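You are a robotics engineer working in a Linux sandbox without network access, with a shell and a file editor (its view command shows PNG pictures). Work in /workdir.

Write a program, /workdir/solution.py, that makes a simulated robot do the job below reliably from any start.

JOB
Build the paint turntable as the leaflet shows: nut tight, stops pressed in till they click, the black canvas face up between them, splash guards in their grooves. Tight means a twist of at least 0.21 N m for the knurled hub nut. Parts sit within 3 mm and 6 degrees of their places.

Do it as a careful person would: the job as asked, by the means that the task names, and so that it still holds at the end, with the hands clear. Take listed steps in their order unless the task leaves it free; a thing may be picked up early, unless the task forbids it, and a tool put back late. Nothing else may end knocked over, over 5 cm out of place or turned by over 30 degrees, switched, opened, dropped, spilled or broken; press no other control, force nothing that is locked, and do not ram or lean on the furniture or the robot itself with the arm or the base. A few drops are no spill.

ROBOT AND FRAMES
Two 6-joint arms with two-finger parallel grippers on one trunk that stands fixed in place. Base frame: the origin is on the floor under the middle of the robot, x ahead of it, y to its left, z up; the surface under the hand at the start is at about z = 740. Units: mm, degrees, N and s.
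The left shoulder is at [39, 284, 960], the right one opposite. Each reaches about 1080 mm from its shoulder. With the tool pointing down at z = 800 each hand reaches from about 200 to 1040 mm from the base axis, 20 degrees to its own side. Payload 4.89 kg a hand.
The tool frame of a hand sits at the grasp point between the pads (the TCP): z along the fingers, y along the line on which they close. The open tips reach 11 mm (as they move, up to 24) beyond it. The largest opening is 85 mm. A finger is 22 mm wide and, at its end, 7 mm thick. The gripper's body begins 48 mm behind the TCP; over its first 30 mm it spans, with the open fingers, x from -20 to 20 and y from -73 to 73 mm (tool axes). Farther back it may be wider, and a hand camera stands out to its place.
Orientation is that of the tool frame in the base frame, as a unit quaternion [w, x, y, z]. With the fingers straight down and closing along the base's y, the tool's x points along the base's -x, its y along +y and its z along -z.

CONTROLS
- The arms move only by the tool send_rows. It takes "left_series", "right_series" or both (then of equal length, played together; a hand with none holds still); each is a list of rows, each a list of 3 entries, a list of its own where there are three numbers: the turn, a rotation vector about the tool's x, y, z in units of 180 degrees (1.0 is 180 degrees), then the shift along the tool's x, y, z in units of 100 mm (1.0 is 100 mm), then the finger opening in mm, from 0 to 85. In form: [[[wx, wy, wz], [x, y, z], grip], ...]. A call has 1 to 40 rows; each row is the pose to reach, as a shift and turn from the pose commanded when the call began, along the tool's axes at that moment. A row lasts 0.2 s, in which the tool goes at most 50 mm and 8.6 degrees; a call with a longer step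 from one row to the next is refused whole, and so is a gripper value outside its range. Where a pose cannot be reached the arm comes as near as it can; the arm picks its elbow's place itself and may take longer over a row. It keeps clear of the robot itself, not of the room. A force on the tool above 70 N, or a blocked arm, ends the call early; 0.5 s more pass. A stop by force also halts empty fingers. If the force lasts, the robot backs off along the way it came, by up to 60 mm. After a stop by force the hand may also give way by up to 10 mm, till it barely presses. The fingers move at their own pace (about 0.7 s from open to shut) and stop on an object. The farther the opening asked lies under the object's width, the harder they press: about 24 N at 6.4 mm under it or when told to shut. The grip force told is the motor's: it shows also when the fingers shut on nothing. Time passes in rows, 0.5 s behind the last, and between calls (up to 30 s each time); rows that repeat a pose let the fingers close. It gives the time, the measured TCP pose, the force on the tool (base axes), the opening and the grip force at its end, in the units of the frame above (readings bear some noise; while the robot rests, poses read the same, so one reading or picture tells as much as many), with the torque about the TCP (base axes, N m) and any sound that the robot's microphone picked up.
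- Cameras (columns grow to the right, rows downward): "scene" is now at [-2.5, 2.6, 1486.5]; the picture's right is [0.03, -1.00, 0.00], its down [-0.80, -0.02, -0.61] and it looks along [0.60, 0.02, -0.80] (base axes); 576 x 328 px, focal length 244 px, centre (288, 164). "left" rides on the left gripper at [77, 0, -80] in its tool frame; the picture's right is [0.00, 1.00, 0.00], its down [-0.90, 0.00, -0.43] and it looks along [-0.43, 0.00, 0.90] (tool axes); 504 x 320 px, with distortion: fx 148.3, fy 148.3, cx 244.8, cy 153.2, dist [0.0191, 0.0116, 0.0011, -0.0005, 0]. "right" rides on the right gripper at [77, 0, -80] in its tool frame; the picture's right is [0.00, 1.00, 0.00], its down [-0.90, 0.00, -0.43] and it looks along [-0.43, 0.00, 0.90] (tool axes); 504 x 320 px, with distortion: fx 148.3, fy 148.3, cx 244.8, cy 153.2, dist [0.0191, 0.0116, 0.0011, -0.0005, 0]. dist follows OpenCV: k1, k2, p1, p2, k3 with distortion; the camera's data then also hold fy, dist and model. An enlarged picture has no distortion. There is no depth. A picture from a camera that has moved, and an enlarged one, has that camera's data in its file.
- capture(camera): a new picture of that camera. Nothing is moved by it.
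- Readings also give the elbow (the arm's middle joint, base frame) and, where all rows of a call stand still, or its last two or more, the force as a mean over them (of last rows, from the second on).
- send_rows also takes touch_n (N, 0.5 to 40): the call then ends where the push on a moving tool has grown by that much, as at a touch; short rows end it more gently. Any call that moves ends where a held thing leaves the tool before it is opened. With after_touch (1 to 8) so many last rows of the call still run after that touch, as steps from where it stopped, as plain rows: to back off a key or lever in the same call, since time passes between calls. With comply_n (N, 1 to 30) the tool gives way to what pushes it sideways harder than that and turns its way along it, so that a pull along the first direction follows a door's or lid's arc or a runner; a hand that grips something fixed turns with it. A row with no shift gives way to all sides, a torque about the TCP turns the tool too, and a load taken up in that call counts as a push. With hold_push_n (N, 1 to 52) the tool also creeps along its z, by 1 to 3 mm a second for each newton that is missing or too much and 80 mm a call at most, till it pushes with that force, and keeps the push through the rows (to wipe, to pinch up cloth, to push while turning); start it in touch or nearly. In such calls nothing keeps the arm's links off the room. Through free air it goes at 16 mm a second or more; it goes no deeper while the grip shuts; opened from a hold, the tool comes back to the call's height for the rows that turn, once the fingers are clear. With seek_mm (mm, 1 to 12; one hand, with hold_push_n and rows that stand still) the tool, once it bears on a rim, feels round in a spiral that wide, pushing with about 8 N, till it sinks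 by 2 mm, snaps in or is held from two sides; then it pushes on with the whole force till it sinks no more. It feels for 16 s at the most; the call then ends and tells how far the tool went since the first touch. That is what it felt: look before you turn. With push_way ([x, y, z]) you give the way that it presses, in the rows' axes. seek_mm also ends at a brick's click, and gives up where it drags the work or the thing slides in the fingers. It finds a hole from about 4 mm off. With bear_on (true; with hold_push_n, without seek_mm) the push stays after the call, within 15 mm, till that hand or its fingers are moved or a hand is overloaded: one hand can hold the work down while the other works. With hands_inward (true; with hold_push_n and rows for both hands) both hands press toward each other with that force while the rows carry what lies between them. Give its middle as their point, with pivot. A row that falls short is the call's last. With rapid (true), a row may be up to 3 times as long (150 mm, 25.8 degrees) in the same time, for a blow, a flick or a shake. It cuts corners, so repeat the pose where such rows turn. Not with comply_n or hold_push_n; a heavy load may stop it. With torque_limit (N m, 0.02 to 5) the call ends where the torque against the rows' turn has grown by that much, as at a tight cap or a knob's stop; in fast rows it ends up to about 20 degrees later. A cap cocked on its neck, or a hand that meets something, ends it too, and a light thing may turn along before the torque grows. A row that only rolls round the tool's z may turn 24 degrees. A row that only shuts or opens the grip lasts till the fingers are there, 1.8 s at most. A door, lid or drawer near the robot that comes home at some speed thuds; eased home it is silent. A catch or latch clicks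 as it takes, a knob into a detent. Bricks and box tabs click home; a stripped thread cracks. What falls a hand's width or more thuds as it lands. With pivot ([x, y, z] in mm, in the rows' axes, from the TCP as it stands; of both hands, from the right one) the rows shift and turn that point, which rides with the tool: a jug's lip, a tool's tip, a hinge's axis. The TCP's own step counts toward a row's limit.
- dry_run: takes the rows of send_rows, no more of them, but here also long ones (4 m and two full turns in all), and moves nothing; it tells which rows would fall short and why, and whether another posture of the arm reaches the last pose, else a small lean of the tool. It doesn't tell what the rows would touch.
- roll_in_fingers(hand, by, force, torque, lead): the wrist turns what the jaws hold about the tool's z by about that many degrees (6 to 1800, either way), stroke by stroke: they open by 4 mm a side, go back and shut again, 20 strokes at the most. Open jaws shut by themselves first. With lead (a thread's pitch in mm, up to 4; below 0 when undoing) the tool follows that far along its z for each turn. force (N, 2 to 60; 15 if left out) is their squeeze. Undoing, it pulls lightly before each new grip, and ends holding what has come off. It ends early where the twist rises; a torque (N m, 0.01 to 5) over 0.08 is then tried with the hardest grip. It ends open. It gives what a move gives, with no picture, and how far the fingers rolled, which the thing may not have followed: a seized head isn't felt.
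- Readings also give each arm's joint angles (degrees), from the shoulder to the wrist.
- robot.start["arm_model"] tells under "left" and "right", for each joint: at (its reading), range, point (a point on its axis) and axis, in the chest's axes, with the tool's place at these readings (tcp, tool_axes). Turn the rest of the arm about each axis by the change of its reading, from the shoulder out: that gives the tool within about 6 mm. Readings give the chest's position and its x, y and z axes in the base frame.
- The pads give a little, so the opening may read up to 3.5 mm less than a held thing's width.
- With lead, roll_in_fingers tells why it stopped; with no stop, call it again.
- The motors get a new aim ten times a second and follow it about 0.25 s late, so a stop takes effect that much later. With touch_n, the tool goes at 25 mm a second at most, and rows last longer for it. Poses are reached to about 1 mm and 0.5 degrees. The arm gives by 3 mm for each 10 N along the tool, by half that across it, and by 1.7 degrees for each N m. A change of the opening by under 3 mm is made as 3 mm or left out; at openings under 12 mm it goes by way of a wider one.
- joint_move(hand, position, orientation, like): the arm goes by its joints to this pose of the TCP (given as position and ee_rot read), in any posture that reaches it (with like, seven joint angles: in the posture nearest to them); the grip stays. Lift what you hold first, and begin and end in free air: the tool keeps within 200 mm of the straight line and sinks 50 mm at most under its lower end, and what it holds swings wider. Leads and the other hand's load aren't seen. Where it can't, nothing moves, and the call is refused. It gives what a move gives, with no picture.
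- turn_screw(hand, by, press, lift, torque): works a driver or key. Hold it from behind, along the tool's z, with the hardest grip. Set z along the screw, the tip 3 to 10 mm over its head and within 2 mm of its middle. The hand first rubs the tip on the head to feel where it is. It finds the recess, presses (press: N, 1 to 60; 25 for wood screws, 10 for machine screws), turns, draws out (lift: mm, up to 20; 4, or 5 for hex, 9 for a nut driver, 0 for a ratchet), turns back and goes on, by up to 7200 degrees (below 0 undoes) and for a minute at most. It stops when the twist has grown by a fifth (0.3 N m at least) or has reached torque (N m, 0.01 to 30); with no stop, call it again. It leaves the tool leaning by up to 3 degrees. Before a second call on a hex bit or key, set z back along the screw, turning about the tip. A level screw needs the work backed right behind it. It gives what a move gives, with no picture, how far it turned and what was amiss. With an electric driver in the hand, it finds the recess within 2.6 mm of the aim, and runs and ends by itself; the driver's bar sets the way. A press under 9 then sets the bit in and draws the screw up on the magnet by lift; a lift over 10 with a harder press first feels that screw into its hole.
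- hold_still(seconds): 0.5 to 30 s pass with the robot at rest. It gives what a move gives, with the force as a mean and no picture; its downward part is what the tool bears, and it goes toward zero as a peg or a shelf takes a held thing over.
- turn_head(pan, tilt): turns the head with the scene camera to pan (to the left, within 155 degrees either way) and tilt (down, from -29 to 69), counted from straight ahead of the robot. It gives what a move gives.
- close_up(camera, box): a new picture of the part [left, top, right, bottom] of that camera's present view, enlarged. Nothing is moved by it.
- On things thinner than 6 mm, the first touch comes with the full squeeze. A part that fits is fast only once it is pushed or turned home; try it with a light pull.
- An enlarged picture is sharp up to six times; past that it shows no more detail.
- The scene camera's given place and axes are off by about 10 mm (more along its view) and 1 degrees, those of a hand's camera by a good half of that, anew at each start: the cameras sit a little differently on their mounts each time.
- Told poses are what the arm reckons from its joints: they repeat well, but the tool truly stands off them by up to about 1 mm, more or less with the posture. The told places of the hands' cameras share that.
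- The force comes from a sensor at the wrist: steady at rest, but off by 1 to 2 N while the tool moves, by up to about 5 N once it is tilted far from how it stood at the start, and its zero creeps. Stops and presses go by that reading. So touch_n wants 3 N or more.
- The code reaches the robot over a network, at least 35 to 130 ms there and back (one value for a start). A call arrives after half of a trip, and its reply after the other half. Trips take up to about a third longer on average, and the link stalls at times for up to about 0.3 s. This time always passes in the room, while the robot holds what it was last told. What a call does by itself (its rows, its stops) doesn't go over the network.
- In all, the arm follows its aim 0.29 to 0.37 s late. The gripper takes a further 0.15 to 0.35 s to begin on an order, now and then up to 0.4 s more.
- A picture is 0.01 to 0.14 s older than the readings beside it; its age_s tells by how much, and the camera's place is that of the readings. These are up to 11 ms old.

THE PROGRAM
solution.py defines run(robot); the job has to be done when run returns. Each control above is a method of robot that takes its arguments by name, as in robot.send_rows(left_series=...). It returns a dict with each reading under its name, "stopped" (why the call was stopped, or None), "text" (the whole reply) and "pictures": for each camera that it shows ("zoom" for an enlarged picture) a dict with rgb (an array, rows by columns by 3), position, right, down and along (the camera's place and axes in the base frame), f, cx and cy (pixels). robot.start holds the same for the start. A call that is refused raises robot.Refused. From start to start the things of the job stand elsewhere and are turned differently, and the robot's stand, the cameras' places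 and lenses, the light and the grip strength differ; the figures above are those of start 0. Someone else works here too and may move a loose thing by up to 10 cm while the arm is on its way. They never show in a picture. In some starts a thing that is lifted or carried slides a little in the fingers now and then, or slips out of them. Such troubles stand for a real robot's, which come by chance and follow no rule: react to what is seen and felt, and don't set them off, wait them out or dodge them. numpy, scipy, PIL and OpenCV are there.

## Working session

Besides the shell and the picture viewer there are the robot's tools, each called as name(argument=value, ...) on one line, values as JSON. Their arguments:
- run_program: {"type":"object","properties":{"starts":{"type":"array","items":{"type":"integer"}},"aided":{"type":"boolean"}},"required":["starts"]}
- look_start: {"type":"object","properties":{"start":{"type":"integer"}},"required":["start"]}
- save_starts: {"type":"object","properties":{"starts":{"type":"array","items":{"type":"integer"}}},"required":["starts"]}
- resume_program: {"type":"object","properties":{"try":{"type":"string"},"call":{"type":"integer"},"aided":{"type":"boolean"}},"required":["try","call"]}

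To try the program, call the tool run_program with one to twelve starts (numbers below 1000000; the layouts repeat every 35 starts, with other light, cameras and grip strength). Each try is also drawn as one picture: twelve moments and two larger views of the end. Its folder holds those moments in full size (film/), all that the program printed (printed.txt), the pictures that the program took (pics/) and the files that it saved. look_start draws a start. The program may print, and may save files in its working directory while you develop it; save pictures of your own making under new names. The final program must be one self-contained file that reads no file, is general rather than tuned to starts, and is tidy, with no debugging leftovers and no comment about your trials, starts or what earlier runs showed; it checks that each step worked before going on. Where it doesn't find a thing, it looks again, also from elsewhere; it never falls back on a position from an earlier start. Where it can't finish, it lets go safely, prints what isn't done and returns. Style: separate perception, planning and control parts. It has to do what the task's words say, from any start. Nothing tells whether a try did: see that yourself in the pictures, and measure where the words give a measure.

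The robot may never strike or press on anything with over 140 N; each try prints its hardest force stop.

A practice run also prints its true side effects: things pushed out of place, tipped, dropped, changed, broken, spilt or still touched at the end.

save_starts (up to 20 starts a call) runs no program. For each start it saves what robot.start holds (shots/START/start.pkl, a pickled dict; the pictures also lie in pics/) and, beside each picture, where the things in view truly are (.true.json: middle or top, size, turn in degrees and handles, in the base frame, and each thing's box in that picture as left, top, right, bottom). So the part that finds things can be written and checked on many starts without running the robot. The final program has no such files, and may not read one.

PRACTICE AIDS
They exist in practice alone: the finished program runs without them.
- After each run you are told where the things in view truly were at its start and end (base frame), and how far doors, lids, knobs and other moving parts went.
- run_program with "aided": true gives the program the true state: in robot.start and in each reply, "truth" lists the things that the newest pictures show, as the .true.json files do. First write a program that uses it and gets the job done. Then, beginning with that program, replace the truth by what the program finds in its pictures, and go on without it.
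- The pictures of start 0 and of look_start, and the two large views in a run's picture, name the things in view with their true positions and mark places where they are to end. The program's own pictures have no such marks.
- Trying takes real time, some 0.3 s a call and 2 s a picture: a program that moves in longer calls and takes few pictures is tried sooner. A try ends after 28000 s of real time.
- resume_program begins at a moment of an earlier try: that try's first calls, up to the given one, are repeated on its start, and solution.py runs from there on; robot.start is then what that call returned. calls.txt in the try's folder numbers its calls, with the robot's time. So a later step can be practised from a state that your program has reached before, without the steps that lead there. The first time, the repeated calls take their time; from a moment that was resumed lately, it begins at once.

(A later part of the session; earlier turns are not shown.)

```bash
cd /workdir && cat src/h_look.py
```

```text
# ======================================================================================
# Perception with the moving cameras
# ======================================================================================

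# how many there are of each part, and how high over the table each stands in its holder
STOCK = {GUARD: (4, 6), CANVAS: (1, 40), ORANGE_BAR: (1, 0), GREEN_BAR: (1, 0), HUB: (1, 0), STOP: (4, 14),
         WASHER: (2, 18), BEARING: (1, 0), NUT: (1, 0)}
UNMISTAKABLE, FOUND, CONFIRMED = 0.77, 0.6, 0.48
SPINDLE_TIP, STUD_TIP = ring(5, SPINDLE_TOP)[::4, :3], ring(5, STUD_TOP)[::4, :3]
LUG_MARKS = np.vstack([STUD_TIP, ring(24, 30.5)[::7, :3]])
NOTCH_MARKS = outline(rectangle(22, 12), BAR_HEIGHT, 11.0)[:, :3]


class Missing(Exception):
    """Something that the job needs cannot be found or done."""


def best(fits):
    return max(fits, key=lambda fit: fit.merit, default=None)


class Lookout:
    """Finds the things, and keeps what the bench knows of them true."""

    def __init__(self, rig):
        self.rig, self.bench, self.link = rig, rig.bench, rig.link

    def look(self, hand, points, margin):
        view = hand.look(points, margin)
        view.blockers += self.rig.other(hand).blockers()
        return view

    def overview(self):
        """Finds the base, and the leaflet that faces it, roughly with the head's camera."""
        rough = vec(FREE, FREE, 15, 1.5, 1.5, FREE)
        for pan, tilt in ((-8, 48), (-28, 48), (12, 48), (-8, 36), (-8, 60)):
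            self.link.call("turn_head", pan=pan, tilt=tilt)
            lens = self.link.call("capture", camera="scene")["pictures"]["scene"]
            camera = View(lens).camera
            middle = camera.p + camera.R[:, 2] * (TABLE_Z - camera.p[2]) / camera.R[2, 2]
            view = View(self.link.enlarge("scene", lens, camera, middle[None] + 60 * EZ, 270))
            base = best(search(view, BASE, upright(*middle), 420, 45, 3, rough))
            if base and base.merit > FOUND and base.shown > 0.7:
                self.bench.base = Thing(BASE, base.pose.levelled().at_height(TABLE_Z))
                leaflet = best(search(view, LEAFLET, upright(*base.pose.p).shifted(-260 * EY), 200, 15, 4, rough,
                                      self.bench.solids()))
                if leaflet and leaflet.merit > 0.8 and leaflet.shown > 0.7:
                    self.bench.leaflet = Thing(LEAFLET, leaflet.pose.levelled().at_height(TABLE_Z))
                    return
        raise Missing("the base or the leaflet is not to be seen")

    def calibrate(self, hand):
        """Learns how the hand's camera sits on its mount, from views of the bare base from afar and from near."""
        base = self.bench.base
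        self.rig.give_room(hand)
        hand.grip = 85.0
        for _ in range(4):
            try:
                far = [self.view_base(hand, yaw, aside) for yaw, aside in ((0, 95), (-90, -95))]
                hand.mount, pose, agreement = mount_error(far, base.pose)
                base.pose = pose.levelled().at_height(TABLE_Z)
                near = [self.view_spindle(hand, yaw) for yaw in (-110, -20, 70)]
                mount, pose, agreement = mount_error(far + near, base.pose)
                if agreement > 0.7:
                    hand.mount, base.pose = mount, pose.levelled().at_height(TABLE_Z)
                    return
            except Setback as setback:
                print(f"calibrating again: {setback}")
            hand.mount = Pose()
        raise Missing(f"the {hand.side} camera's views of the base do not agree")

    def view_base(self, hand, yaw, aside):
        base = self.bench.base
        for margin, reach in ((15, 45), (110, 140), (15, 45), (110, 140), (15, 45)):
            corners = base.pose(np.array([(*c, POST_TOP + 1) for c in rectangle(125, 125)]))
            if margin < 50:
                self.rig.move_to_see(hand, poses_facing(base.pose.p + aside * heading(yaw + 90), 350, yaw)[:12], corners)
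            view = self.look(hand, corners, margin)
            fit = best(f for dz in range(-28, 29, 8) for f in search(view, BASE, base.pose.raised(dz), reach,
                                                                     reach / 5, 1, UNSURE))
            if fit and fit.merit > FOUND:
                base.pose = fit.pose.levelled().at_height(TABLE_Z)
                if margin < 50:
                    hand.brightness = view.brightness
                    return fit.match
        raise Setback("the base is not where it was seen")

    def view_spindle(self, hand, yaw):
        base = self.bench.base
        self.rig.travel(hand, tool_down(base.pose.p + 10 * heading(yaw) + 125 * EZ, yaw))
        view = self.look(hand, base.pose(SPINDLE_TIP), 12)
        fit = refine(view, BASE, base.pose, vec(5, 5, 0.5, 0.01, 0.01, 0.01))
        if fit.support < 0.7:
            raise Setback("the spindle is not where it was seen")
        return fit.match

    def measure_leaflet(self, hand):
        """Corrects the place of the leaflet; tells whether it was seen."""
        leaflet = self.bench.leaflet
        board = leaflet.pose(LEAFLET.edges[::6, :3])
        for distance, turn in ((470, 0), (520, 20), (520, -20)):
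            tools = poses_facing(board.mean(axis=0), distance, leaflet.pose.yaw - 90 + turn, 48)
            try:
                self.rig.move_to_see(hand, tools[:12], board + 5 * leaflet.pose.R[:, 1])
            except NoWay:
                continue
            fit = best(search(self.look(hand, board, 35), LEAFLET, leaflet.pose, 60, 8, 3,
                              vec(FREE, FREE, 2, 0.7, 0.7, FREE), self.bench.solids([leaflet])))
            if fit and fit.merit > FOUND:
                leaflet.pose = fit.pose.levelled().at_height(TABLE_Z)
                return True
        return False

    def view_table(self, hand, point, yaw, half_size=(150, 200), without=()):
        """A view of the table round a point, if the hand can get to one."""
        try:
            self.rig.move_to_see(hand, poses_facing(point, 350, yaw), point[None] + 130 * EZ, without)
        except NoWay:
            return
        yield self.look(hand, point + np.array([(*c, 40) for c in rectangle(*half_size)]), 0), point

    def bench_views(self, hand):
        """Views of the table, one after the other: before and behind the base first, then all round it."""
        spots = [(-295, -100), (300, -40), (-160, 80), (-295, -250), (0, 150), (300, 130), (300, -200), (0, -100)]
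        for yaw, (x, y) in itertools.product((0, -60), spots):
            yield from self.view_table(hand, self.bench.base.pose.p + vec(x, y, 0), yaw)

    def sightings(self, view, shape, near, floor, reach, but=None):
        """Fits that could be a thing of this shape which is not yet known, or is the one thing left out."""
        others = self.bench.solids([but])
        fits = search(view, shape, upright(*near[:2], floor), reach, count=3 + STOCK[shape][0], others=others)
        return [fit for fit in fits if fit.merit > FOUND and self.in_sight(fit, shape, but) > 0.55]

    def in_sight(self, fit, shape, but=None):
        return fit.match.view.shows(fit.pose(shape.spots), self.bench.solids([but])).mean()

    def is_vacant(self, shape, pose, but=None):
        """Tells whether no other thing is in that place; the light leaflet gives way to a part that falls there."""
        things = (self.bench.base, *self.bench.things, *([] if but else [self.bench.leaflet]))
        known = [s for t in things if t is not but for s in t.solids()]
        inner = np.vstack([shape.spots, shape.core]) - 0.8 * EZ
        return Solids(known).distances(pose(inner)).min() > -0.5

    def take_stock(self, hand):
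        """Finds all parts of the kit, looking from more and more places till none is missing.

        Stains and shadows can pass for the colourless discs, so a poor fit of one counts only when no view does better.
        """
        def missing():
            return [shape for shape, (count, _) in STOCK.items() if len(self.bench.all(shape)) < count]

        def views():
            for number, view in enumerate(self.bench_views(hand)):
                yield view
                for shape in missing() if number % 4 == 2 else ():
                    for fellow in self.bench.all(shape)[:1]:
                        yield from self.view_table(hand, fellow.pose.at_height(TABLE_Z).p, -8 * number)

        seen = []
        for number, (view, point) in enumerate(views()):
            seen += [(fit, shape) for shape in missing()
                     for fit in self.sightings(view, shape, point, TABLE_Z + STOCK[shape][1], 340)]
            if number >= 2:
                for fit, shape in sorted(seen, key=lambda s: -s[0].merit * self.in_sight(*s)):
                    pose = fit.pose.levelled().at_height(TABLE_Z + STOCK[shape][1])
                    if (shape in missing() and (shape not in DISCS or fit.merit > UNMISTAKABLE or number > 11)
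                            and self.is_vacant(shape, pose) and self.in_sight(fit, shape) > 0.4):
                        self.bench.things.append(Thing(shape, pose))
                if not missing():
                    self.bench.add_holders()
                    return
        raise Missing("not found: " + ", ".join(shape.name for shape in missing()))

    def look_at(self, hand, points, margin):
        """A view of those of the points that the hand itself does not hide."""
        plain = unhidden((hand.pose @ HAND_CAMERA).p, points, hand.blockers())
        return self.look(hand, points[plain] if plain.sum() > 3 else points, margin)

    def sight(self, hand, thing, marks=None, reach=10.0, turn=8.0, least=CONFIRMED):
        """The pose of a thing near where it is believed to be, from where the hand is; None if it is not there."""
        shape, others = thing.shape, self.bench.solids([thing])
        view = self.look_at(hand, thing.pose(shape.outline if marks is None else marks), reach)
        spread = np.r_[RESTING[:5], turn]
        fit = refine(view, shape, thing.pose, spread, others)
        if fit.merit < 0.7:
            fit = best([fit, *search(view, shape, thing.pose, reach, turn, 2, spread, others)])
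        without_colour = FOUND if marks is not None or thing.pose.tilt > ASKEW else 0.85
        if fit.merit > least or fit.support > without_colour:
            return (fit.pose if thing.pose.tilt > ASKEW else fit.pose.levelled()).at_height(thing.pose.p[2])
        return None

    def update(self, hand, thing, marks=None, reach=10.0, turn=8.0):
        """Corrects the place of a thing and of what it bears; tells whether it was seen."""
        pose = self.sight(hand, thing, marks, reach, turn)
        if pose:
            self.bench.move(thing, pose)
        return bool(pose)

    def sights_from_above(self, hand, thing, distance, **limits):
        """The poses in which a thing is seen from one side after the other."""
        points = thing.pose(thing.shape.outline)
        for yaw in (0, -70, 70):
            tools = poses_facing(points.mean(axis=0), distance, yaw * MIRROR[hand.side][1])
            try:
                self.rig.move_to_see(hand, tools, thing.pose(thing.shape.spots) + EZ, [thing])
            except NoWay:
                continue
            yield from filter(None, [self.sight(hand, thing, **limits)])

    def update_cross(self, hand):
        """Finds how the cross stands, which turns freely on the spindle."""
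        (hub,), (orange,), (green,), (canvas,) = map(self.bench.all, (HUB, ORANGE_BAR, GREEN_BAR, CANVAS))
        guide = canvas if canvas.parent else green
        for _ in range(2):
            for pose in self.sights_from_above(hand, guide, 235, turn=30):
                self.bench.move(hub, pose @ guide.pose.inv() @ hub.pose)
                if guide is green and self.update(hand, orange):
                    self.bench.move(green, pose)
                return
            self.find_base(hand)
        raise Missing("the cross is not to be seen")

    def confirm(self, hand, thing):
        """Tells whether a thing is seen to lie where it was set down, and notes how.

        A canvas that lies aslant on a stop still shows most of its edges, so more is asked of its fit.
        """
        least = 0.68 if thing.shape is CANVAS else CONFIRMED
        looks = itertools.chain([self.sight(hand, thing, least=least)],
                                self.sights_from_above(hand, thing, 150 + thing.shape.radius, least=least))
        for pose in filter(None, looks):
            if np.all(pose.gap(thing.pose) < vec(3.0, 6.0)):
                self.bench.move(thing, pose)
                return True
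        return False

    def find_base(self, hand):
        """Looks for the base from above, after it was not where it had been."""
        base = self.bench.base
        for yaw in (0, -90, 60):
            corners = base.pose(np.array([(*c, POST_TOP + 1) for c in rectangle(125, 125)]))
            self.rig.move_to_see(hand, poses_facing(base.pose.p, 365, yaw), corners)
            others = self.bench.solids([base, *(t for t in self.bench.things if t.rides_on(base))])
            fit = best(search(self.look(hand, corners, 100), BASE, base.pose, 140, 45, 3, RESTING, others))
            if fit and fit.support > CONFIRMED:
                self.bench.move(base, fit.pose.levelled().at_height(TABLE_Z))
                return
        raise Missing("the base is gone")

    def grounded(self, thing, fit):
        """The pose of a fit, moved along the line of sight onto the table or the plate if it may well lie there."""
        pose, view = fit.pose, fit.match.view
        way = pose(thing.shape.middle) - view.camera.p
        doubt = 4 + np.linalg.norm(way) * max(0.02, view.pixel_size(pose.p) / thing.shape.radius)
        rim = pose(thing.shape.edges[:, :3])
        on_plate = np.abs(self.bench.base.pose.inv()(rim)[:, :2]).max(axis=1) < 134
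        gap = (rim[:, 2] - TABLE_Z - PLATE_TOP * on_plate).min()
        if pose.tilt < ASKEW:
            pose, gap = pose.levelled(), pose.p[2] - TABLE_Z - PLATE_TOP * on_plate.any()
        lowered = pose.shifted(gap * way / max(-way[2], 80))
        return lowered if abs(gap) < doubt and self.is_vacant(thing.shape, lowered, thing) else pose

    def resting_poses(self, view, thing, near, reach):
        """Where a view shows a part that was moved or fell, the likeliest first; lying flat is likelier than not."""
        def is_possible(pose):
            return (self.is_vacant(shape, pose, thing) and self.bench.gap_under(thing, pose) < 8
                    and pose(shape.edges[:, :3])[:, 2].min() > TABLE_Z - 3
                    and not (shape is WASHER and abs(pose.tilt - 90) < 20))

        shape, others = thing.shape, self.bench.solids([thing])
        for fellow in (t for t in self.bench.all(shape) if t is not thing and shape is not GUARD):
            if view.shows(fellow.pose(shape.spots), self.bench.solids([thing, fellow])).any():
                view.disregard(fellow.pose(shape.edges[:, :3]))
        found = [(fit.merit + 0.06, fit.pose.levelled().at_height(TABLE_Z + floor))
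                 for floor in {0, PLATE_TOP, STOCK[shape][1]}
                 for fit in self.sightings(view, shape, near, TABLE_Z + floor, reach, thing)]
        found = [(merit, pose) for merit, pose in found if is_possible(pose)]
        if shape not in (GUARD, CANVAS) and all(merit < 0.9 for merit, _ in found):
            found += [(fit.merit, self.grounded(thing, fit)) for floor in (0, PLATE_TOP, 60)
                      for fit in fallen_fits(view, shape, vec(*near[:2], TABLE_Z + floor), reach, others)
                      if fit.merit > FOUND and fit.shown > 0.4]
        return [pose for _, pose in sorted(found, key=lambda f: -f[0]) if is_possible(pose)]

    def near_views(self, hand, thing):
        """Views of a part from near, each from well aside of the one before, for as long as there are any."""
        middle, rim = thing.pose(thing.shape.middle), thing.pose(thing.shape.outline)
        tools = poses_facing(middle, 160 + thing.shape.radius, 0, 12)
        while True:
            try:
                self.rig.move_to_see(hand, tools, rim + EZ, [thing])
            except NoWay:
                return
            view = self.look_at(hand, rim, 20)
            yield view
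            tools = [t for t in tools if unit(middle - t(HAND_CAMERA.p)) @ unit(middle - view.camera.p) < 0.87]

    def examine(self, hand, thing):
        """Looks from near at where a part seems to lie; tells whether two views agree that it does, and notes how."""
        shape, others, views, poses = thing.shape, self.bench.solids([thing]), [], []
        for view in itertools.islice(self.near_views(hand, thing), 3):
            poses += self.resting_poses(view, thing, thing.pose(shape.middle), 35)[:5]
            if views and not poses:
                break
            fit = best(refine(view, shape, pose, FALLEN, others, 5.0, pose.R, v) for v in views for pose in poses)
            if fit and fit.merit > CONFIRMED and self.is_vacant(shape, self.bench.settled(thing, fit.pose), thing):
                thing.pose = self.bench.settled(thing, fit.pose)
                return True
            views.append(view)
        return False

    def find_again(self, hand, thing):
        """Looks for a part round its last place, then all over the bench."""
        last, thing.parent, hand.grip = thing.pose, None, 85.0

        def views():
            for yaw in (0, -90, 90):
                yield from self.view_table(hand, last.at_height(TABLE_Z).p, yaw, (140, 150), [thing])
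            yield from self.bench_views(hand)

        for view, point in views():
            tried = []
            for pose in self.resting_poses(view, thing, point, 280):
                if len(tried) < 2 and all(pose.gap(other)[0] > 40 for other in tried):
                    thing.pose = pose
                    if self.examine(hand, thing):
                        return self.check_leaflet(thing)
                    thing.pose = last
                    tried.append(pose)
        raise Missing(f"the {thing.shape.name} is gone or lies so that it cannot be taken")

    def check_leaflet(self, thing):
        """Looks at the leaflet again if a part has come to lie by it."""
        hand = self.rig.hands["left"]
        if Solids(self.bench.leaflet.solids()).distances(thing.pose(thing.shape.outline)).min() < 50:
            self.rig.give_room(hand)
            self.measure_leaflet(hand)

    def measure_load(self, hand):
        """Measures how the held thing sits in the fingers."""
        thing = hand.load
        pose = {CANVAS: self.held_canvas, GUARD: self.held_guard}.get(thing.shape, self.held_part)(hand)
        if not pose:
            raise Setback(f"the {thing.shape.name} does not sit in the fingers as it should")
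        thing.pose, hand.hold = pose, hand.pose.inv() @ pose

    def held_part(self, hand):
        """One view tells a part's depth poorly, so that is taken from the grasp unless it is seen to have slid."""
        thing, tool = hand.load, hand.pose
        view = self.look_at(hand, thing.pose(thing.shape.outline), 8)
        spin = 3.0 if thing.shape is HUB else 0.5
        firm, loose = vec(4, 2, 0.05, 0.2, 0.3 + thing.shape.radius / 60, spin), vec(4, 1, 3, 2, 5, spin)
        fit = refine(view, thing.shape, thing.pose, firm, (), 2.0, tool.R)
        freed = refine(view, thing.shape, fit.pose, loose, (), 2.5, tool.R)
        if fit.support < max(0.8, freed.support - 0.04) or fit.pose.gap(thing.pose)[0] > 2.0:
            slid = slid_fit(view, thing, tool, loose, (0, 6, -6, 14, -14), 2.5)
            fit = slid if slid.support > fit.support + 0.04 else fit
        return fit.pose if fit.support > CONFIRMED else None

    def held_canvas(self, hand):
        """The camera of the hand that holds the canvas sees it edge on, so the other one looks from above."""
        return next(self.sights_from_above(self.rig.other(hand), hand.load, 235, reach=25, turn=30), None)

    def held_guard(self, hand):
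        """The other hand's camera sees the guard's face, and how that stands to the posts in the same picture."""
        guard, base, watcher = hand.load, self.bench.base, self.rig.other(hand)
        rim, in_plane = guard.pose(GUARD.edges[::5, :3]), vec(8, 0.05, 8, 0.05, 10, 0.05)
        self.rig.move_to_see(watcher, poses_before_face(rim.mean(axis=0), guard.pose.R[:, 1], watcher.pose), rim, [guard])
        view, others = self.look(watcher, rim, 32), self.bench.solids([guard])
        self.rig.park(watcher)
        posts = refine(view, BASE, base.pose, vec(2, 2, 2, 0.2, 0.2, 0.2), self.bench.solids([base]))
        if posts.support > CONFIRMED:
            view.camera = base.pose @ posts.pose.inv() @ view.camera
        fit = refine(view, GUARD, guard.pose, in_plane, others, 4.0, hand.pose.R)
        if fit.support < 0.75:
            fit = best([fit, slid_fit(view, guard, hand.pose, in_plane, range(-16, 17, 4), 5.0, others)])
        return fit.pose if fit.support > CONFIRMED else None
```

```bash
cd /workdir && cat src/i_carry.py
```

```text
# ======================================================================================
# Control: taking things and setting them on their seats
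# ======================================================================================

# offsets tried when a thing does not go in: along its x and y, and about its z
NUDGES = [vec(0, 0, 0), vec(0, 0, 1), vec(0, 0, -1), vec(0, 1, 0), vec(0, -1, 0), vec(1, 0, 0), vec(-1, 0, 0),
          vec(0, 0, 0)]
CRAMPED = 4.5


class Lost(Setback):
    """A thing is not where it was believed to be."""


class Cramped(Missing):
    """No hand can get at a thing, or with it to its seat."""


class Carrier:
    """Moves single things, checking each stage."""

    def __init__(self, rig, lookout):
        self.rig, self.lookout, self.bench = rig, lookout, rig.bench
        self.failures = collections.defaultdict(list)

    def spaces(self, thing):
        return [self.rig.space_alone(hand, [thing]) for hand in self.rig.hands.values()]

    def plans(self, thing, seat):
        """Where the thing goes next on the way to its seat, and the ways to get it there, the best first."""
        spaces, usual = self.spaces(thing), GRASPS[thing.shape]
        for goal in next_seats(self.bench, thing, seat):
            plans = grasp_plans(spaces, thing, goal, usual) if thing.pose.tilt < ASKEW else []
            plans = plans or grasp_plans(spaces, thing, goal, usual + AWKWARD_GRASPS.get(thing.shape, []))
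            if plans:
                return goal, plans
        return seat, []

    def hardship(self, thing, seat):
        return min((plan.cost for plan in self.plans(thing, seat)[1]), default=math.inf)

    def mount(self, thing, seat):
        """Gets a thing onto its seat, beginning anew after a setback."""
        for _ in range(10):
            hand, goal, plan = self.reach_for(thing, seat)
            attempt = plan.side, thing.pose @ plan.grasp.tool
            try:
                self.carry(hand, thing, plan, goal)
            except Slipped as setback:
                print(f"{thing.shape.name}: {setback}")
                self.draw_back(hand, thing, plan.grasp)
            except Setback as setback:
                self.failures[thing].append(attempt)
                if not isinstance(setback, Lost):
                    raise
                print(f"{thing.shape.name}: {setback}")
            if goal is seat and self.is_seated(hand, thing, seat):
                thing.parent = seat.parent
                return
            self.lookout.find_again(hand, thing)
        raise Missing(f"the {thing.shape.name} cannot be mounted")

    def carry(self, hand, thing, plan, seat):
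        """Takes a thing to its seat, or back if it does not go in."""
        turns = turns_at(0, 0, range(0, 360, thing.shape.period or 15))
        origin = Seat(Thing(thing.shape, thing.pose), turns, LIFT_FREE.get(thing.shape, 0.0) + 6, slack=6.0)
        self.take(hand, thing, plan.grasp)
        try:
            self.set_down(hand, plan.grasp, seat, plan.place)
        except Setback:
            if hand.load:
                self.set_down(hand, plan.grasp, origin, origin.parent.pose)
            raise

    def draw_back(self, hand, thing, grasp):
        """Takes the fingers away from a thing that has slipped out of them."""
        away = hand.pose @ Pose(grasp.back @ grasp.lifted.R)
        if self.rig.space(hand, [thing]).line_cost([hand.pose, away], gripper_balls(grasp.release), -2.0) < math.inf:
            hand.jaws(grasp.release)
            hand.go(away, step=12)

    def is_seated(self, hand, thing, seat):
        """Looks whether a thing that left the hand at or over its seat lies on it."""
        last, thing.pose = thing.pose, seat.nearest(thing.pose)
        if np.linalg.norm(flat(last.p - thing.pose.p)) < 12 and self.lookout.confirm(self.witness(hand, thing), thing):
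            return True
        thing.pose = last
        return False

    def witness(self, hand, thing):
        """The hand whose camera can see a thing that this hand has hold of."""
        return self.rig.other(hand) if thing.shape is CANVAS else hand

    def reach_for(self, thing, seat):
        """Brings a hand before the thing, by the best plan that has a free path and is unlike those that failed."""
        def likeness(plan):
            return sum(0.3 + 2 * np.all(tool.gap(thing.pose @ plan.grasp.tool) < vec(4, 10))
                       for side, tool in self.failures[thing] if side == plan.side)

        goal, plans = self.plans(thing, seat)
        for _ in range(3):
            if plans and (plans[0].cost < CRAMPED or thing.shape not in BARS) or not self.drag(thing):
                break
            goal, plans = self.plans(thing, seat)
        for plan in sorted(plans, key=lambda plan: plan.cost + likeness(plan)):
            hand = self.rig.hands[plan.side]
            try:
                self.rig.give_room(hand)
                hand.grip = plan.grasp.wide
                self.rig.travel(hand, thing.pose @ plan.grasp.tool.shifted(plan.grasp.back))
                return hand, goal, plan
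            except NoWay:
                continue
        raise Cramped(f"no hand can get at the {thing.shape.name}")

    def drag(self, thing):
        """Draws a thing along, with shut fingertips on its top, to where there is more room; tells if there is a way."""
        for side, tool, way in drag_plans(self.spaces(thing), thing)[:30]:
            hand, in_thing = self.rig.hands[side], thing.pose.inv() @ tool
            try:
                self.rig.give_room(hand)
                hand.grip = 0.0
                self.rig.travel(hand, tool.raised(35))
            except NoWay:
                continue
            if self.lookout.update(hand, thing):
                tool = thing.pose @ in_thing
                hand.go(tool.raised(35))
                if hand.feel(tool.raised(-4), 3.0, 2.0):
                    pressed = hand.pose.raised(-1.8)
                    hand.go(pressed, pressed.shifted(way), step=8)
                    thing.pose = thing.pose.shifted(way)
                hand.go(hand.pose.raised(35), step=12)
            if not self.lookout.update(hand, thing, reach=30, turn=30):
                self.lookout.find_again(hand, thing)
            return True
        return False

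    def take(self, hand, thing, grasp):
        """From before a thing: looks at it, takes hold of it and lifts it free."""
        if self.witness(hand, thing) is hand and not self.lookout.update(hand, thing, reach=12):
            raise Lost("it is not where it was seen")
        tool, space = thing.pose @ grasp.tool, self.rig.space(hand, [thing])
        before, path = tool.shifted(thing.pose.R @ grasp.back), way_out(space, thing, grasp)
        if not path or space.line_cost([tool, before], gripper_balls(grasp.wide), -2.0) == math.inf:
            raise Setback("there is no room for the fingers")
        hand.settle(before, 1.5, 1.0)
        if grasp.is_pinch:
            hand.settle(tool.raised(8))
            short = hand.feel(tool.raised(-5), 4.0, 1.0)
            if short < 6.5:
                hand.go(hand.pose.raised(-3) if short else tool, step=2)
                hand.seize(thing, grasp)
        elif hand.feel(tool, 5.0) < 2.0:
            hand.settle(tool, 1.0, 0.6)
            hand.seize(thing, grasp)
        if not hand.load:
            hand.jaws(grasp.wide)
            hand.go(before, step=12)
            raise Lost("the fingers did not get round it")
        hand.go(*path, step=8 if thing.shape is CANVAS else 14)

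    def reachable(self, hand, seat, place):
        """The seat's place as planned or, if the thing sits so in the fingers that this is out of reach, another."""
        space, shape = self.rig.space_alone(hand), hand.load.shape

        def cost(pose):
            tool = pose @ hand.hold.inv()
            way = [tool.raised(drop_height(shape, pose, tool, hand.width)), tool.raised(seat.entry + 12)]
            return space.line_cost(way, gripper_balls(round(hand.width)), -3.0)

        place = seat.nearest(place)
        return place if cost(place) < math.inf else next(iter(cheapest(seat.places(), cost)), place)

    def aim(self, hand, seat, place):
        """Brings the held thing just over its seat, as both are seen now; gives the seat's place."""
        def over_seat(clearance):
            return self.reachable(hand, seat, place).raised(seat.entry + clearance) @ hand.hold.inv()

        self.rig.give_room(hand)
        for _ in range(3):
            if seat.marks is None:
                break
            marks = seat.parent.pose(seat.marks)
            self.rig.move_to_see(hand, poses_around(over_seat(22)), marks + 0.5 * EZ)
            if self.lookout.update(hand, seat.parent, seat.marks, turn=seat.turn):
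                break
            self.lookout.find_base(hand)
        else:
            raise Setback(f"the {seat.parent.shape.name} is not to be seen")
        for _ in range(2):
            self.rig.travel(hand, over_seat(12 if seat.marks is None else 6))
            self.lookout.measure_load(hand)
            if hand.pose.gap(over_seat(6))[1] < 4:
                break
            hand.go(hand.pose.raised(15), step=12)
        return self.reachable(hand, seat, place)

    def set_down(self, hand, grasp, seat, place):
        """Lowers the held thing onto its seat, lets go and draws back."""
        thing = hand.load
        for nudge in NUDGES:
            place = self.aim(hand, seat, place)
            aimed = place @ upright(*nudge[:2], 0, nudge[2] * min(1.5, 50 / thing.shape.radius))
            if self.lower(hand, aimed, seat):
                hand.let_go(grasp.release)
                thing.pose = place
                hand.go(hand.pose.shifted(place.R @ grasp.back), step=14)
                return
            hand.go(aimed.raised(seat.entry + 18) @ hand.hold.inv(), step=12)
        raise Setback(f"the {thing.shape.name} does not go onto its seat")

    def lower(self, hand, place, seat):
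        """Lowers the held thing, slowly where it enters its seat and where it lands; tells whether it got there."""
        tool, start = place @ hand.hold.inv(), seat.entry + 1.5
        drop = drop_height(hand.load.shape, place, tool, hand.width)
        hand.settle(tool.raised(max(seat.entry, drop) + 3))
        if seat.is_snug:
            if not hand.dip(7.0, place.R):
                return False
            tool, start = hand.pose.at_height(tool.p[2]), hand.pose.p[2] - tool.p[2] - 3
        heights, end = [max(start, drop)], drop or -2.5
        while heights[-1] > end:
            heights.append(max(end, heights[-1] - (4.5 if 8 < heights[-1] < seat.entry - 7 else 1.5)))
        return hand.thread_down(tool, heights, drop + seat.slack, 7.0 if seat.is_snug else 3.5)
```

```bash
cd /workdir && cat src/j_job.py
```

```text
# ======================================================================================
# The job, step by step as the leaflet shows it
# ======================================================================================

NUT_TWIST, STOP_PUSHES = 0.3, (27.0, 38.0)


class Job:
    def __init__(self, robot):
        self.rig = Rig(robot)
        self.bench, self.lookout = self.rig.bench, Lookout(self.rig)
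        self.carrier = Carrier(self.rig, self.lookout)
        self.left, self.right = self.rig.hands["left"], self.rig.hands["right"]

    def steps(self):
        return [("find the kit", self.survey), ("lay the first washer on the base", self.first_washer),
                ("put on the thrust bearing", self.bearing), ("put on the hub", self.hub),
                ("lay in the orange arm", self.orange_arm), ("lay the green arm across it", self.green_arm),
                ("lay on the second washer", self.second_washer), ("put on the nut", self.nut),
                ("tighten the nut", self.tighten_nut), ("put in the stops", self.stops),
                ("press the stops home", self.press_stops), ("lay in the canvas", self.canvas),
                ("square the cross to the base", self.square_cross), ("put in the splash guards", self.guards)]

    def the(self, shape):
        return self.bench.all(shape)[0]

    def loose(self, shape):
        """One of this kind that is not mounted yet."""
        return min((t for t in self.bench.all(shape) if not t.parent), key=lambda t: t.pose.p[1] - t.pose.p[0])

    def mounted(self, shape):
        return sum(thing.parent is not None for thing in self.bench.all(shape))

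    def bars(self):
        return [self.the(ORANGE_BAR), self.the(GREEN_BAR)]

    def see_cross(self, hand):
        self.rig.give_room(hand)
        self.lookout.update_cross(hand)

    def survey(self):
        for hand in (self.right, self.left):
            hand.go(hand.pose.at_height(max(PARKED[hand.side].p[2], hand.pose.p[2])))
            hand.sweep([solve_joints(hand.side, PARKED[hand.side])], 44, 7.8)
        self.lookout.overview()
        self.lookout.calibrate(self.left)
        if not self.lookout.measure_leaflet(self.left):
            raise Missing("the leaflet is not where the head's camera saw it")
        self.lookout.calibrate(self.right)
        self.rig.give_room(self.left)
        self.lookout.take_stock(self.left)

    def mount(self, shape, seat):
        """Mounts a part of this kind; if the cross leaves no room for that, turns the cross first."""
        thing = self.loose(shape)
        try:
            self.carrier.mount(thing, seat)
        except Cramped:
            if not self.the(GREEN_BAR).parent:
                raise
            self.see_cross(self.left)
            self.turn_for(thing, seat)
            self.carrier.mount(thing, seat)

    def on_spindle(self, shape, poses):
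        self.mount(shape, Seat(self.bench.base, poses, SPINDLE_TOP - poses[0].p[2], SPINDLE_TIP, 0.3))

    def on_stud(self, shape, parent, poses, marks, turn):
        entry = self.the(HUB).pose.p[2] + STUD_TOP - (parent.pose @ poses[0]).p[2]
        self.mount(shape, Seat(parent, poses, entry, marks, turn))

    def first_washer(self):
        self.on_spindle(WASHER, turns_at(0, PLATE_TOP))

    def bearing(self):
        self.on_spindle(BEARING, turns_at(0, PLATE_TOP + WASHER.height))

    def hub(self):
        self.on_spindle(HUB, turns_at(0, PLATE_TOP + WASHER.height + BEARING.height, QUARTERS))

    def orange_arm(self):
        self.on_stud(ORANGE_BAR, self.the(HUB), turns_at(0, HUB_DECK, QUARTERS), LUG_MARKS, 8)

    def green_arm(self):
        self.on_stud(GREEN_BAR, self.the(ORANGE_BAR), turns_at(0, 0, (90, 270)), NOTCH_MARKS, 8)

    def second_washer(self):
        self.on_stud(WASHER, self.the(HUB), turns_at(0, HUB_DECK + BAR_HEIGHT), STUD_TIP, 0.3)

    def nut(self):
        self.on_stud(NUT, self.the(HUB), turns_at(0, STUD_TOP - 8), STUD_TIP, 0.3)

    def straddle_bar(self, hand, options, opening):
        """Puts the fingers on either side of a bar's end, at the first of some tool poses to which there is a way."""
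        self.rig.give_room(hand)
        hand.grip = opening
        for tool in options:
            try:
                self.rig.travel(hand, tool.raised(40))
            except NoWay:
                continue
            if hand.feel(tool, 4.0, 3.0) > 3:
                hand.go(tool.raised(40))
                raise Setback("the fingers did not get round the cross arm")
            return tool
        raise Setback("there is no way to the cross arm")

    def over_nut(self):
        return tips_at(self.the(NUT).pose(3.5 * EZ), tool_down(EZ), 46)

    def tighten_nut(self):
        """The left hand keeps the cross from turning while the right one runs the nut down."""
        holder, turner = self.left, self.right
        self.see_cross(holder)
        space = self.rig.space(holder, other_at=self.over_nut())
        holds = [straddle(end, 85, lean, 32) for end in bar_ends(self.bars()) for lean in (45, 55, 35)]
        self.straddle_bar(holder, cheapest(holds, lambda t: space.line_cost([t, t.raised(40)], gripper_balls(32))), 32)
        try:
            self.run_nut_down(turner)
        finally:
            self.rig.park(turner)
            holder.go(holder.pose.raised(40))

    def run_nut_down(self, hand):
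        nut, tight = self.the(NUT), self.the(HUB).pose.p[2] + HUB_DECK + BAR_HEIGHT + WASHER.height
        hand.grip = 46.0
        self.rig.travel(hand, self.over_nut().raised(40))
        if not self.lookout.update(hand, nut):
            raise Setback("the nut is not to be seen")
        tool = self.over_nut()
        hand.settle(tool.raised(40))
        try:
            if hand.feel(tool, 5.0) > 2:
                raise Setback("the fingers did not get round the nut")
            is_tight = hand.screw(nut.pose.p[2] - tight, NUT_PITCH, NUT_TWIST)
            nut.pose = nut.pose.at_height(tight if is_tight else max(tight, nut.pose.p[2] + hand.pose.p[2] - tool.p[2]))
        finally:
            hand.go(hand.pose.raised(40), tool.raised(40))
        if not is_tight or not self.lookout.confirm(hand, nut):
            raise Setback("the nut did not come tight")

    def stops(self):
        """A peg that misses its hole tips the cross till nearly the same depth, so these seats allow little slack."""
        self.see_cross(self.left)
        for bar, x in list(itertools.product(self.bars(), (STOP_CIRCLE, -STOP_CIRCLE)))[self.mounted(STOP):]:
            self.mount(STOP, Seat(bar, turns_at(x, BAR_HEIGHT + 1), 9, ring(10, BAR_HEIGHT, x)[::4, :3], 1.0, 0.3))

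    def cross_turned(self, angle, plan):
        """What a planner gives if the cross were turned by an angle."""
        hub = self.the(HUB)
        pose = hub.pose
        self.bench.move(hub, pose.turned(angle * EZ))
        result = plan()
        self.bench.move(hub, pose)
        return result

    def turn_cross(self, angle, tolerance):
        """Turns the cross by one of its ends."""
        hand, hub = self.left, self.the(HUB)
        goal = hub.pose.yaw + angle
        for _ in range(4):
            angle = wrap(goal - hub.pose.yaw)
            if abs(angle) < tolerance:
                return
            rotor = [t for t in self.bench.things if t.rides_on(hub)]
            space, sweep = self.rig.space_alone(hand, rotor), angle + math.copysign(1.2, angle)

            def arc(tool, count):
                return [tool.turned(a * EZ, hub.pose.p) for a in np.linspace(0, sweep, count)]

            ends = cheapest([straddle(end, 94, 0, 36) for end in bar_ends(self.bars())],
                            lambda tool: space.line_cost(arc(tool, 4), gripper_balls(36)))
            tool = self.straddle_bar(hand, ends, 36)
            hand.jaws(28)
            hand.play(paced(lambda t: tool.turned(t * sweep * EZ, hub.pose.p), 6, 3), touch_n=7.0)
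            hand.jaws(36)
            hand.go(hand.pose.raised(45), step=12)
            self.bench.move(hub, hub.pose.turned(angle * EZ))
            self.lookout.update_cross(hand)
        raise Setback("the cross does not stay as it is turned")

    def turn_for(self, thing, seat):
        """Turns the cross to where it leaves most room for getting a thing to its seat."""
        def cost(angle):
            return self.cross_turned(angle, lambda: self.carrier.hardship(thing, seat)) + abs(angle) / 90

        self.turn_cross(next(iter(cheapest(range(-45, 45, 15), cost)), 0), 4)

    def press_stops(self):
        for bar, clicks in zip(self.bars(), (2, 4)):
            self.press_pair(bar, clicks)
        if self.rig.link.clicks < 4:
            raise Setback(f"only {self.rig.link.clicks} of the four stops clicked")

    def press_pair(self, bar, clicks):
        """Presses the stops of a bar till so many clicks are heard in all, one with each hand lest the cross tip."""
        pair = [stop for stop in self.bench.all(STOP) if stop.parent is bar]

        def plan():
            spaces = [self.rig.space_alone(hand) for hand in (self.left, self.right)]
            return pressing_poses(spaces, [stop.pose(STOP.height * EZ) for stop in pair])

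        self.see_cross(self.left)
        if plan()[1] is None:
            self.turn_cross(min((45, -45), key=lambda angle: self.cross_turned(angle, plan)[0]), 6)
        tools = plan()[1]
        if tools is None:
            raise Setback("the hands cannot get at two opposite stops")
        for side, hand in self.rig.hands.items():
            hand.grip = 0.0
            self.rig.travel(hand, tools[side].raised(25))
        for side, hand in self.rig.hands.items():
            stop = min(pair, key=lambda s: s.pose.gap(tools[side])[0])
            seen = self.lookout.sight(hand, stop)
            if not seen:
                raise Setback("a stop is not under the fingers")
            tools[side] = tools[side].shifted(seen.p - stop.pose.p)
        for push in STOP_PUSHES:
            self.rig.press_both(tools, push)
            if self.rig.link.clicks >= clicks:
                break
        for stop in pair:
            stop.pose = stop.pose.at_height(bar.pose.p[2] + BAR_HEIGHT)

    def canvas(self):
        canvas, hub = self.the(CANVAS), self.the(HUB)
        seat = Seat(hub, turns_at(0, HUB_DECK + BAR_HEIGHT + 10, QUARTERS), 14)
        self.see_cross(self.left)
        pose = next(self.lookout.sights_from_above(self.left, canvas, 235, reach=20), None)
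        if pose:
            canvas.pose = pose
        else:
            self.lookout.find_again(self.left, canvas)
        self.turn_for(canvas, seat)
        self.see_cross(self.right)
        self.mount(CANVAS, seat)

    def square_cross(self):
        self.turn_cross(wrap(self.bench.base.pose.yaw - self.the(CANVAS).pose.yaw, 90), 2.5)

    def guards(self):
        for side in QUARTERS[self.mounted(GUARD):]:
            frame = upright(0, 0, 0, side)
            grooves = frame(np.vstack([ring(4, POST_TOP, GROOVE, y)[::4, :3] for y in (114, -114)]))
            poses = [frame @ pose for pose in turns_at(GROOVE, PLATE_TOP, (90, 270))]
            self.mount(GUARD, Seat(self.bench.base, poses, POST_TOP - PLATE_TOP, grooves, 2.0, is_snug=True))

    def perform(self, name, step):
        """Does a step, taking it up again after a setback."""
        for tries_left in (3, 2, 1, 0):
            try:
                return step()
            except Setback as setback:
                if not tries_left or self.left.load or self.right.load:
                    raise
                print(f"Again: {name}, as {setback}.")

    def withdraw(self):
        """Sets down whatever a hand still holds and takes both hands away."""
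        for hand in (self.left, self.right):
            try:
                if hand.load:
                    hand.feel(hand.pose.raised(TABLE_Z - 3 - hand.load.pose.p[2]), 4.0)
                    hand.let_go(min(85.0, hand.width + 12))
                    hand.go(hand.pose.shifted(-50 * hand.pose.R[:, 2]), step=14)
                if self.bench.leaflet:
                    self.rig.park(hand)
            except Setback as setback:
                print(f"The {hand.side} hand stays where it is: {setback}.")


def run(robot):
    job = Job(robot)
    steps = job.steps()
    try:
        while steps:
            job.perform(*steps[0])
            steps.pop(0)
    except (Missing, Setback) as reason:
        print(f"Stopped, as {reason}. Not done: {'; '.join(name for name, _ in steps)}.")
    job.withdraw()
```

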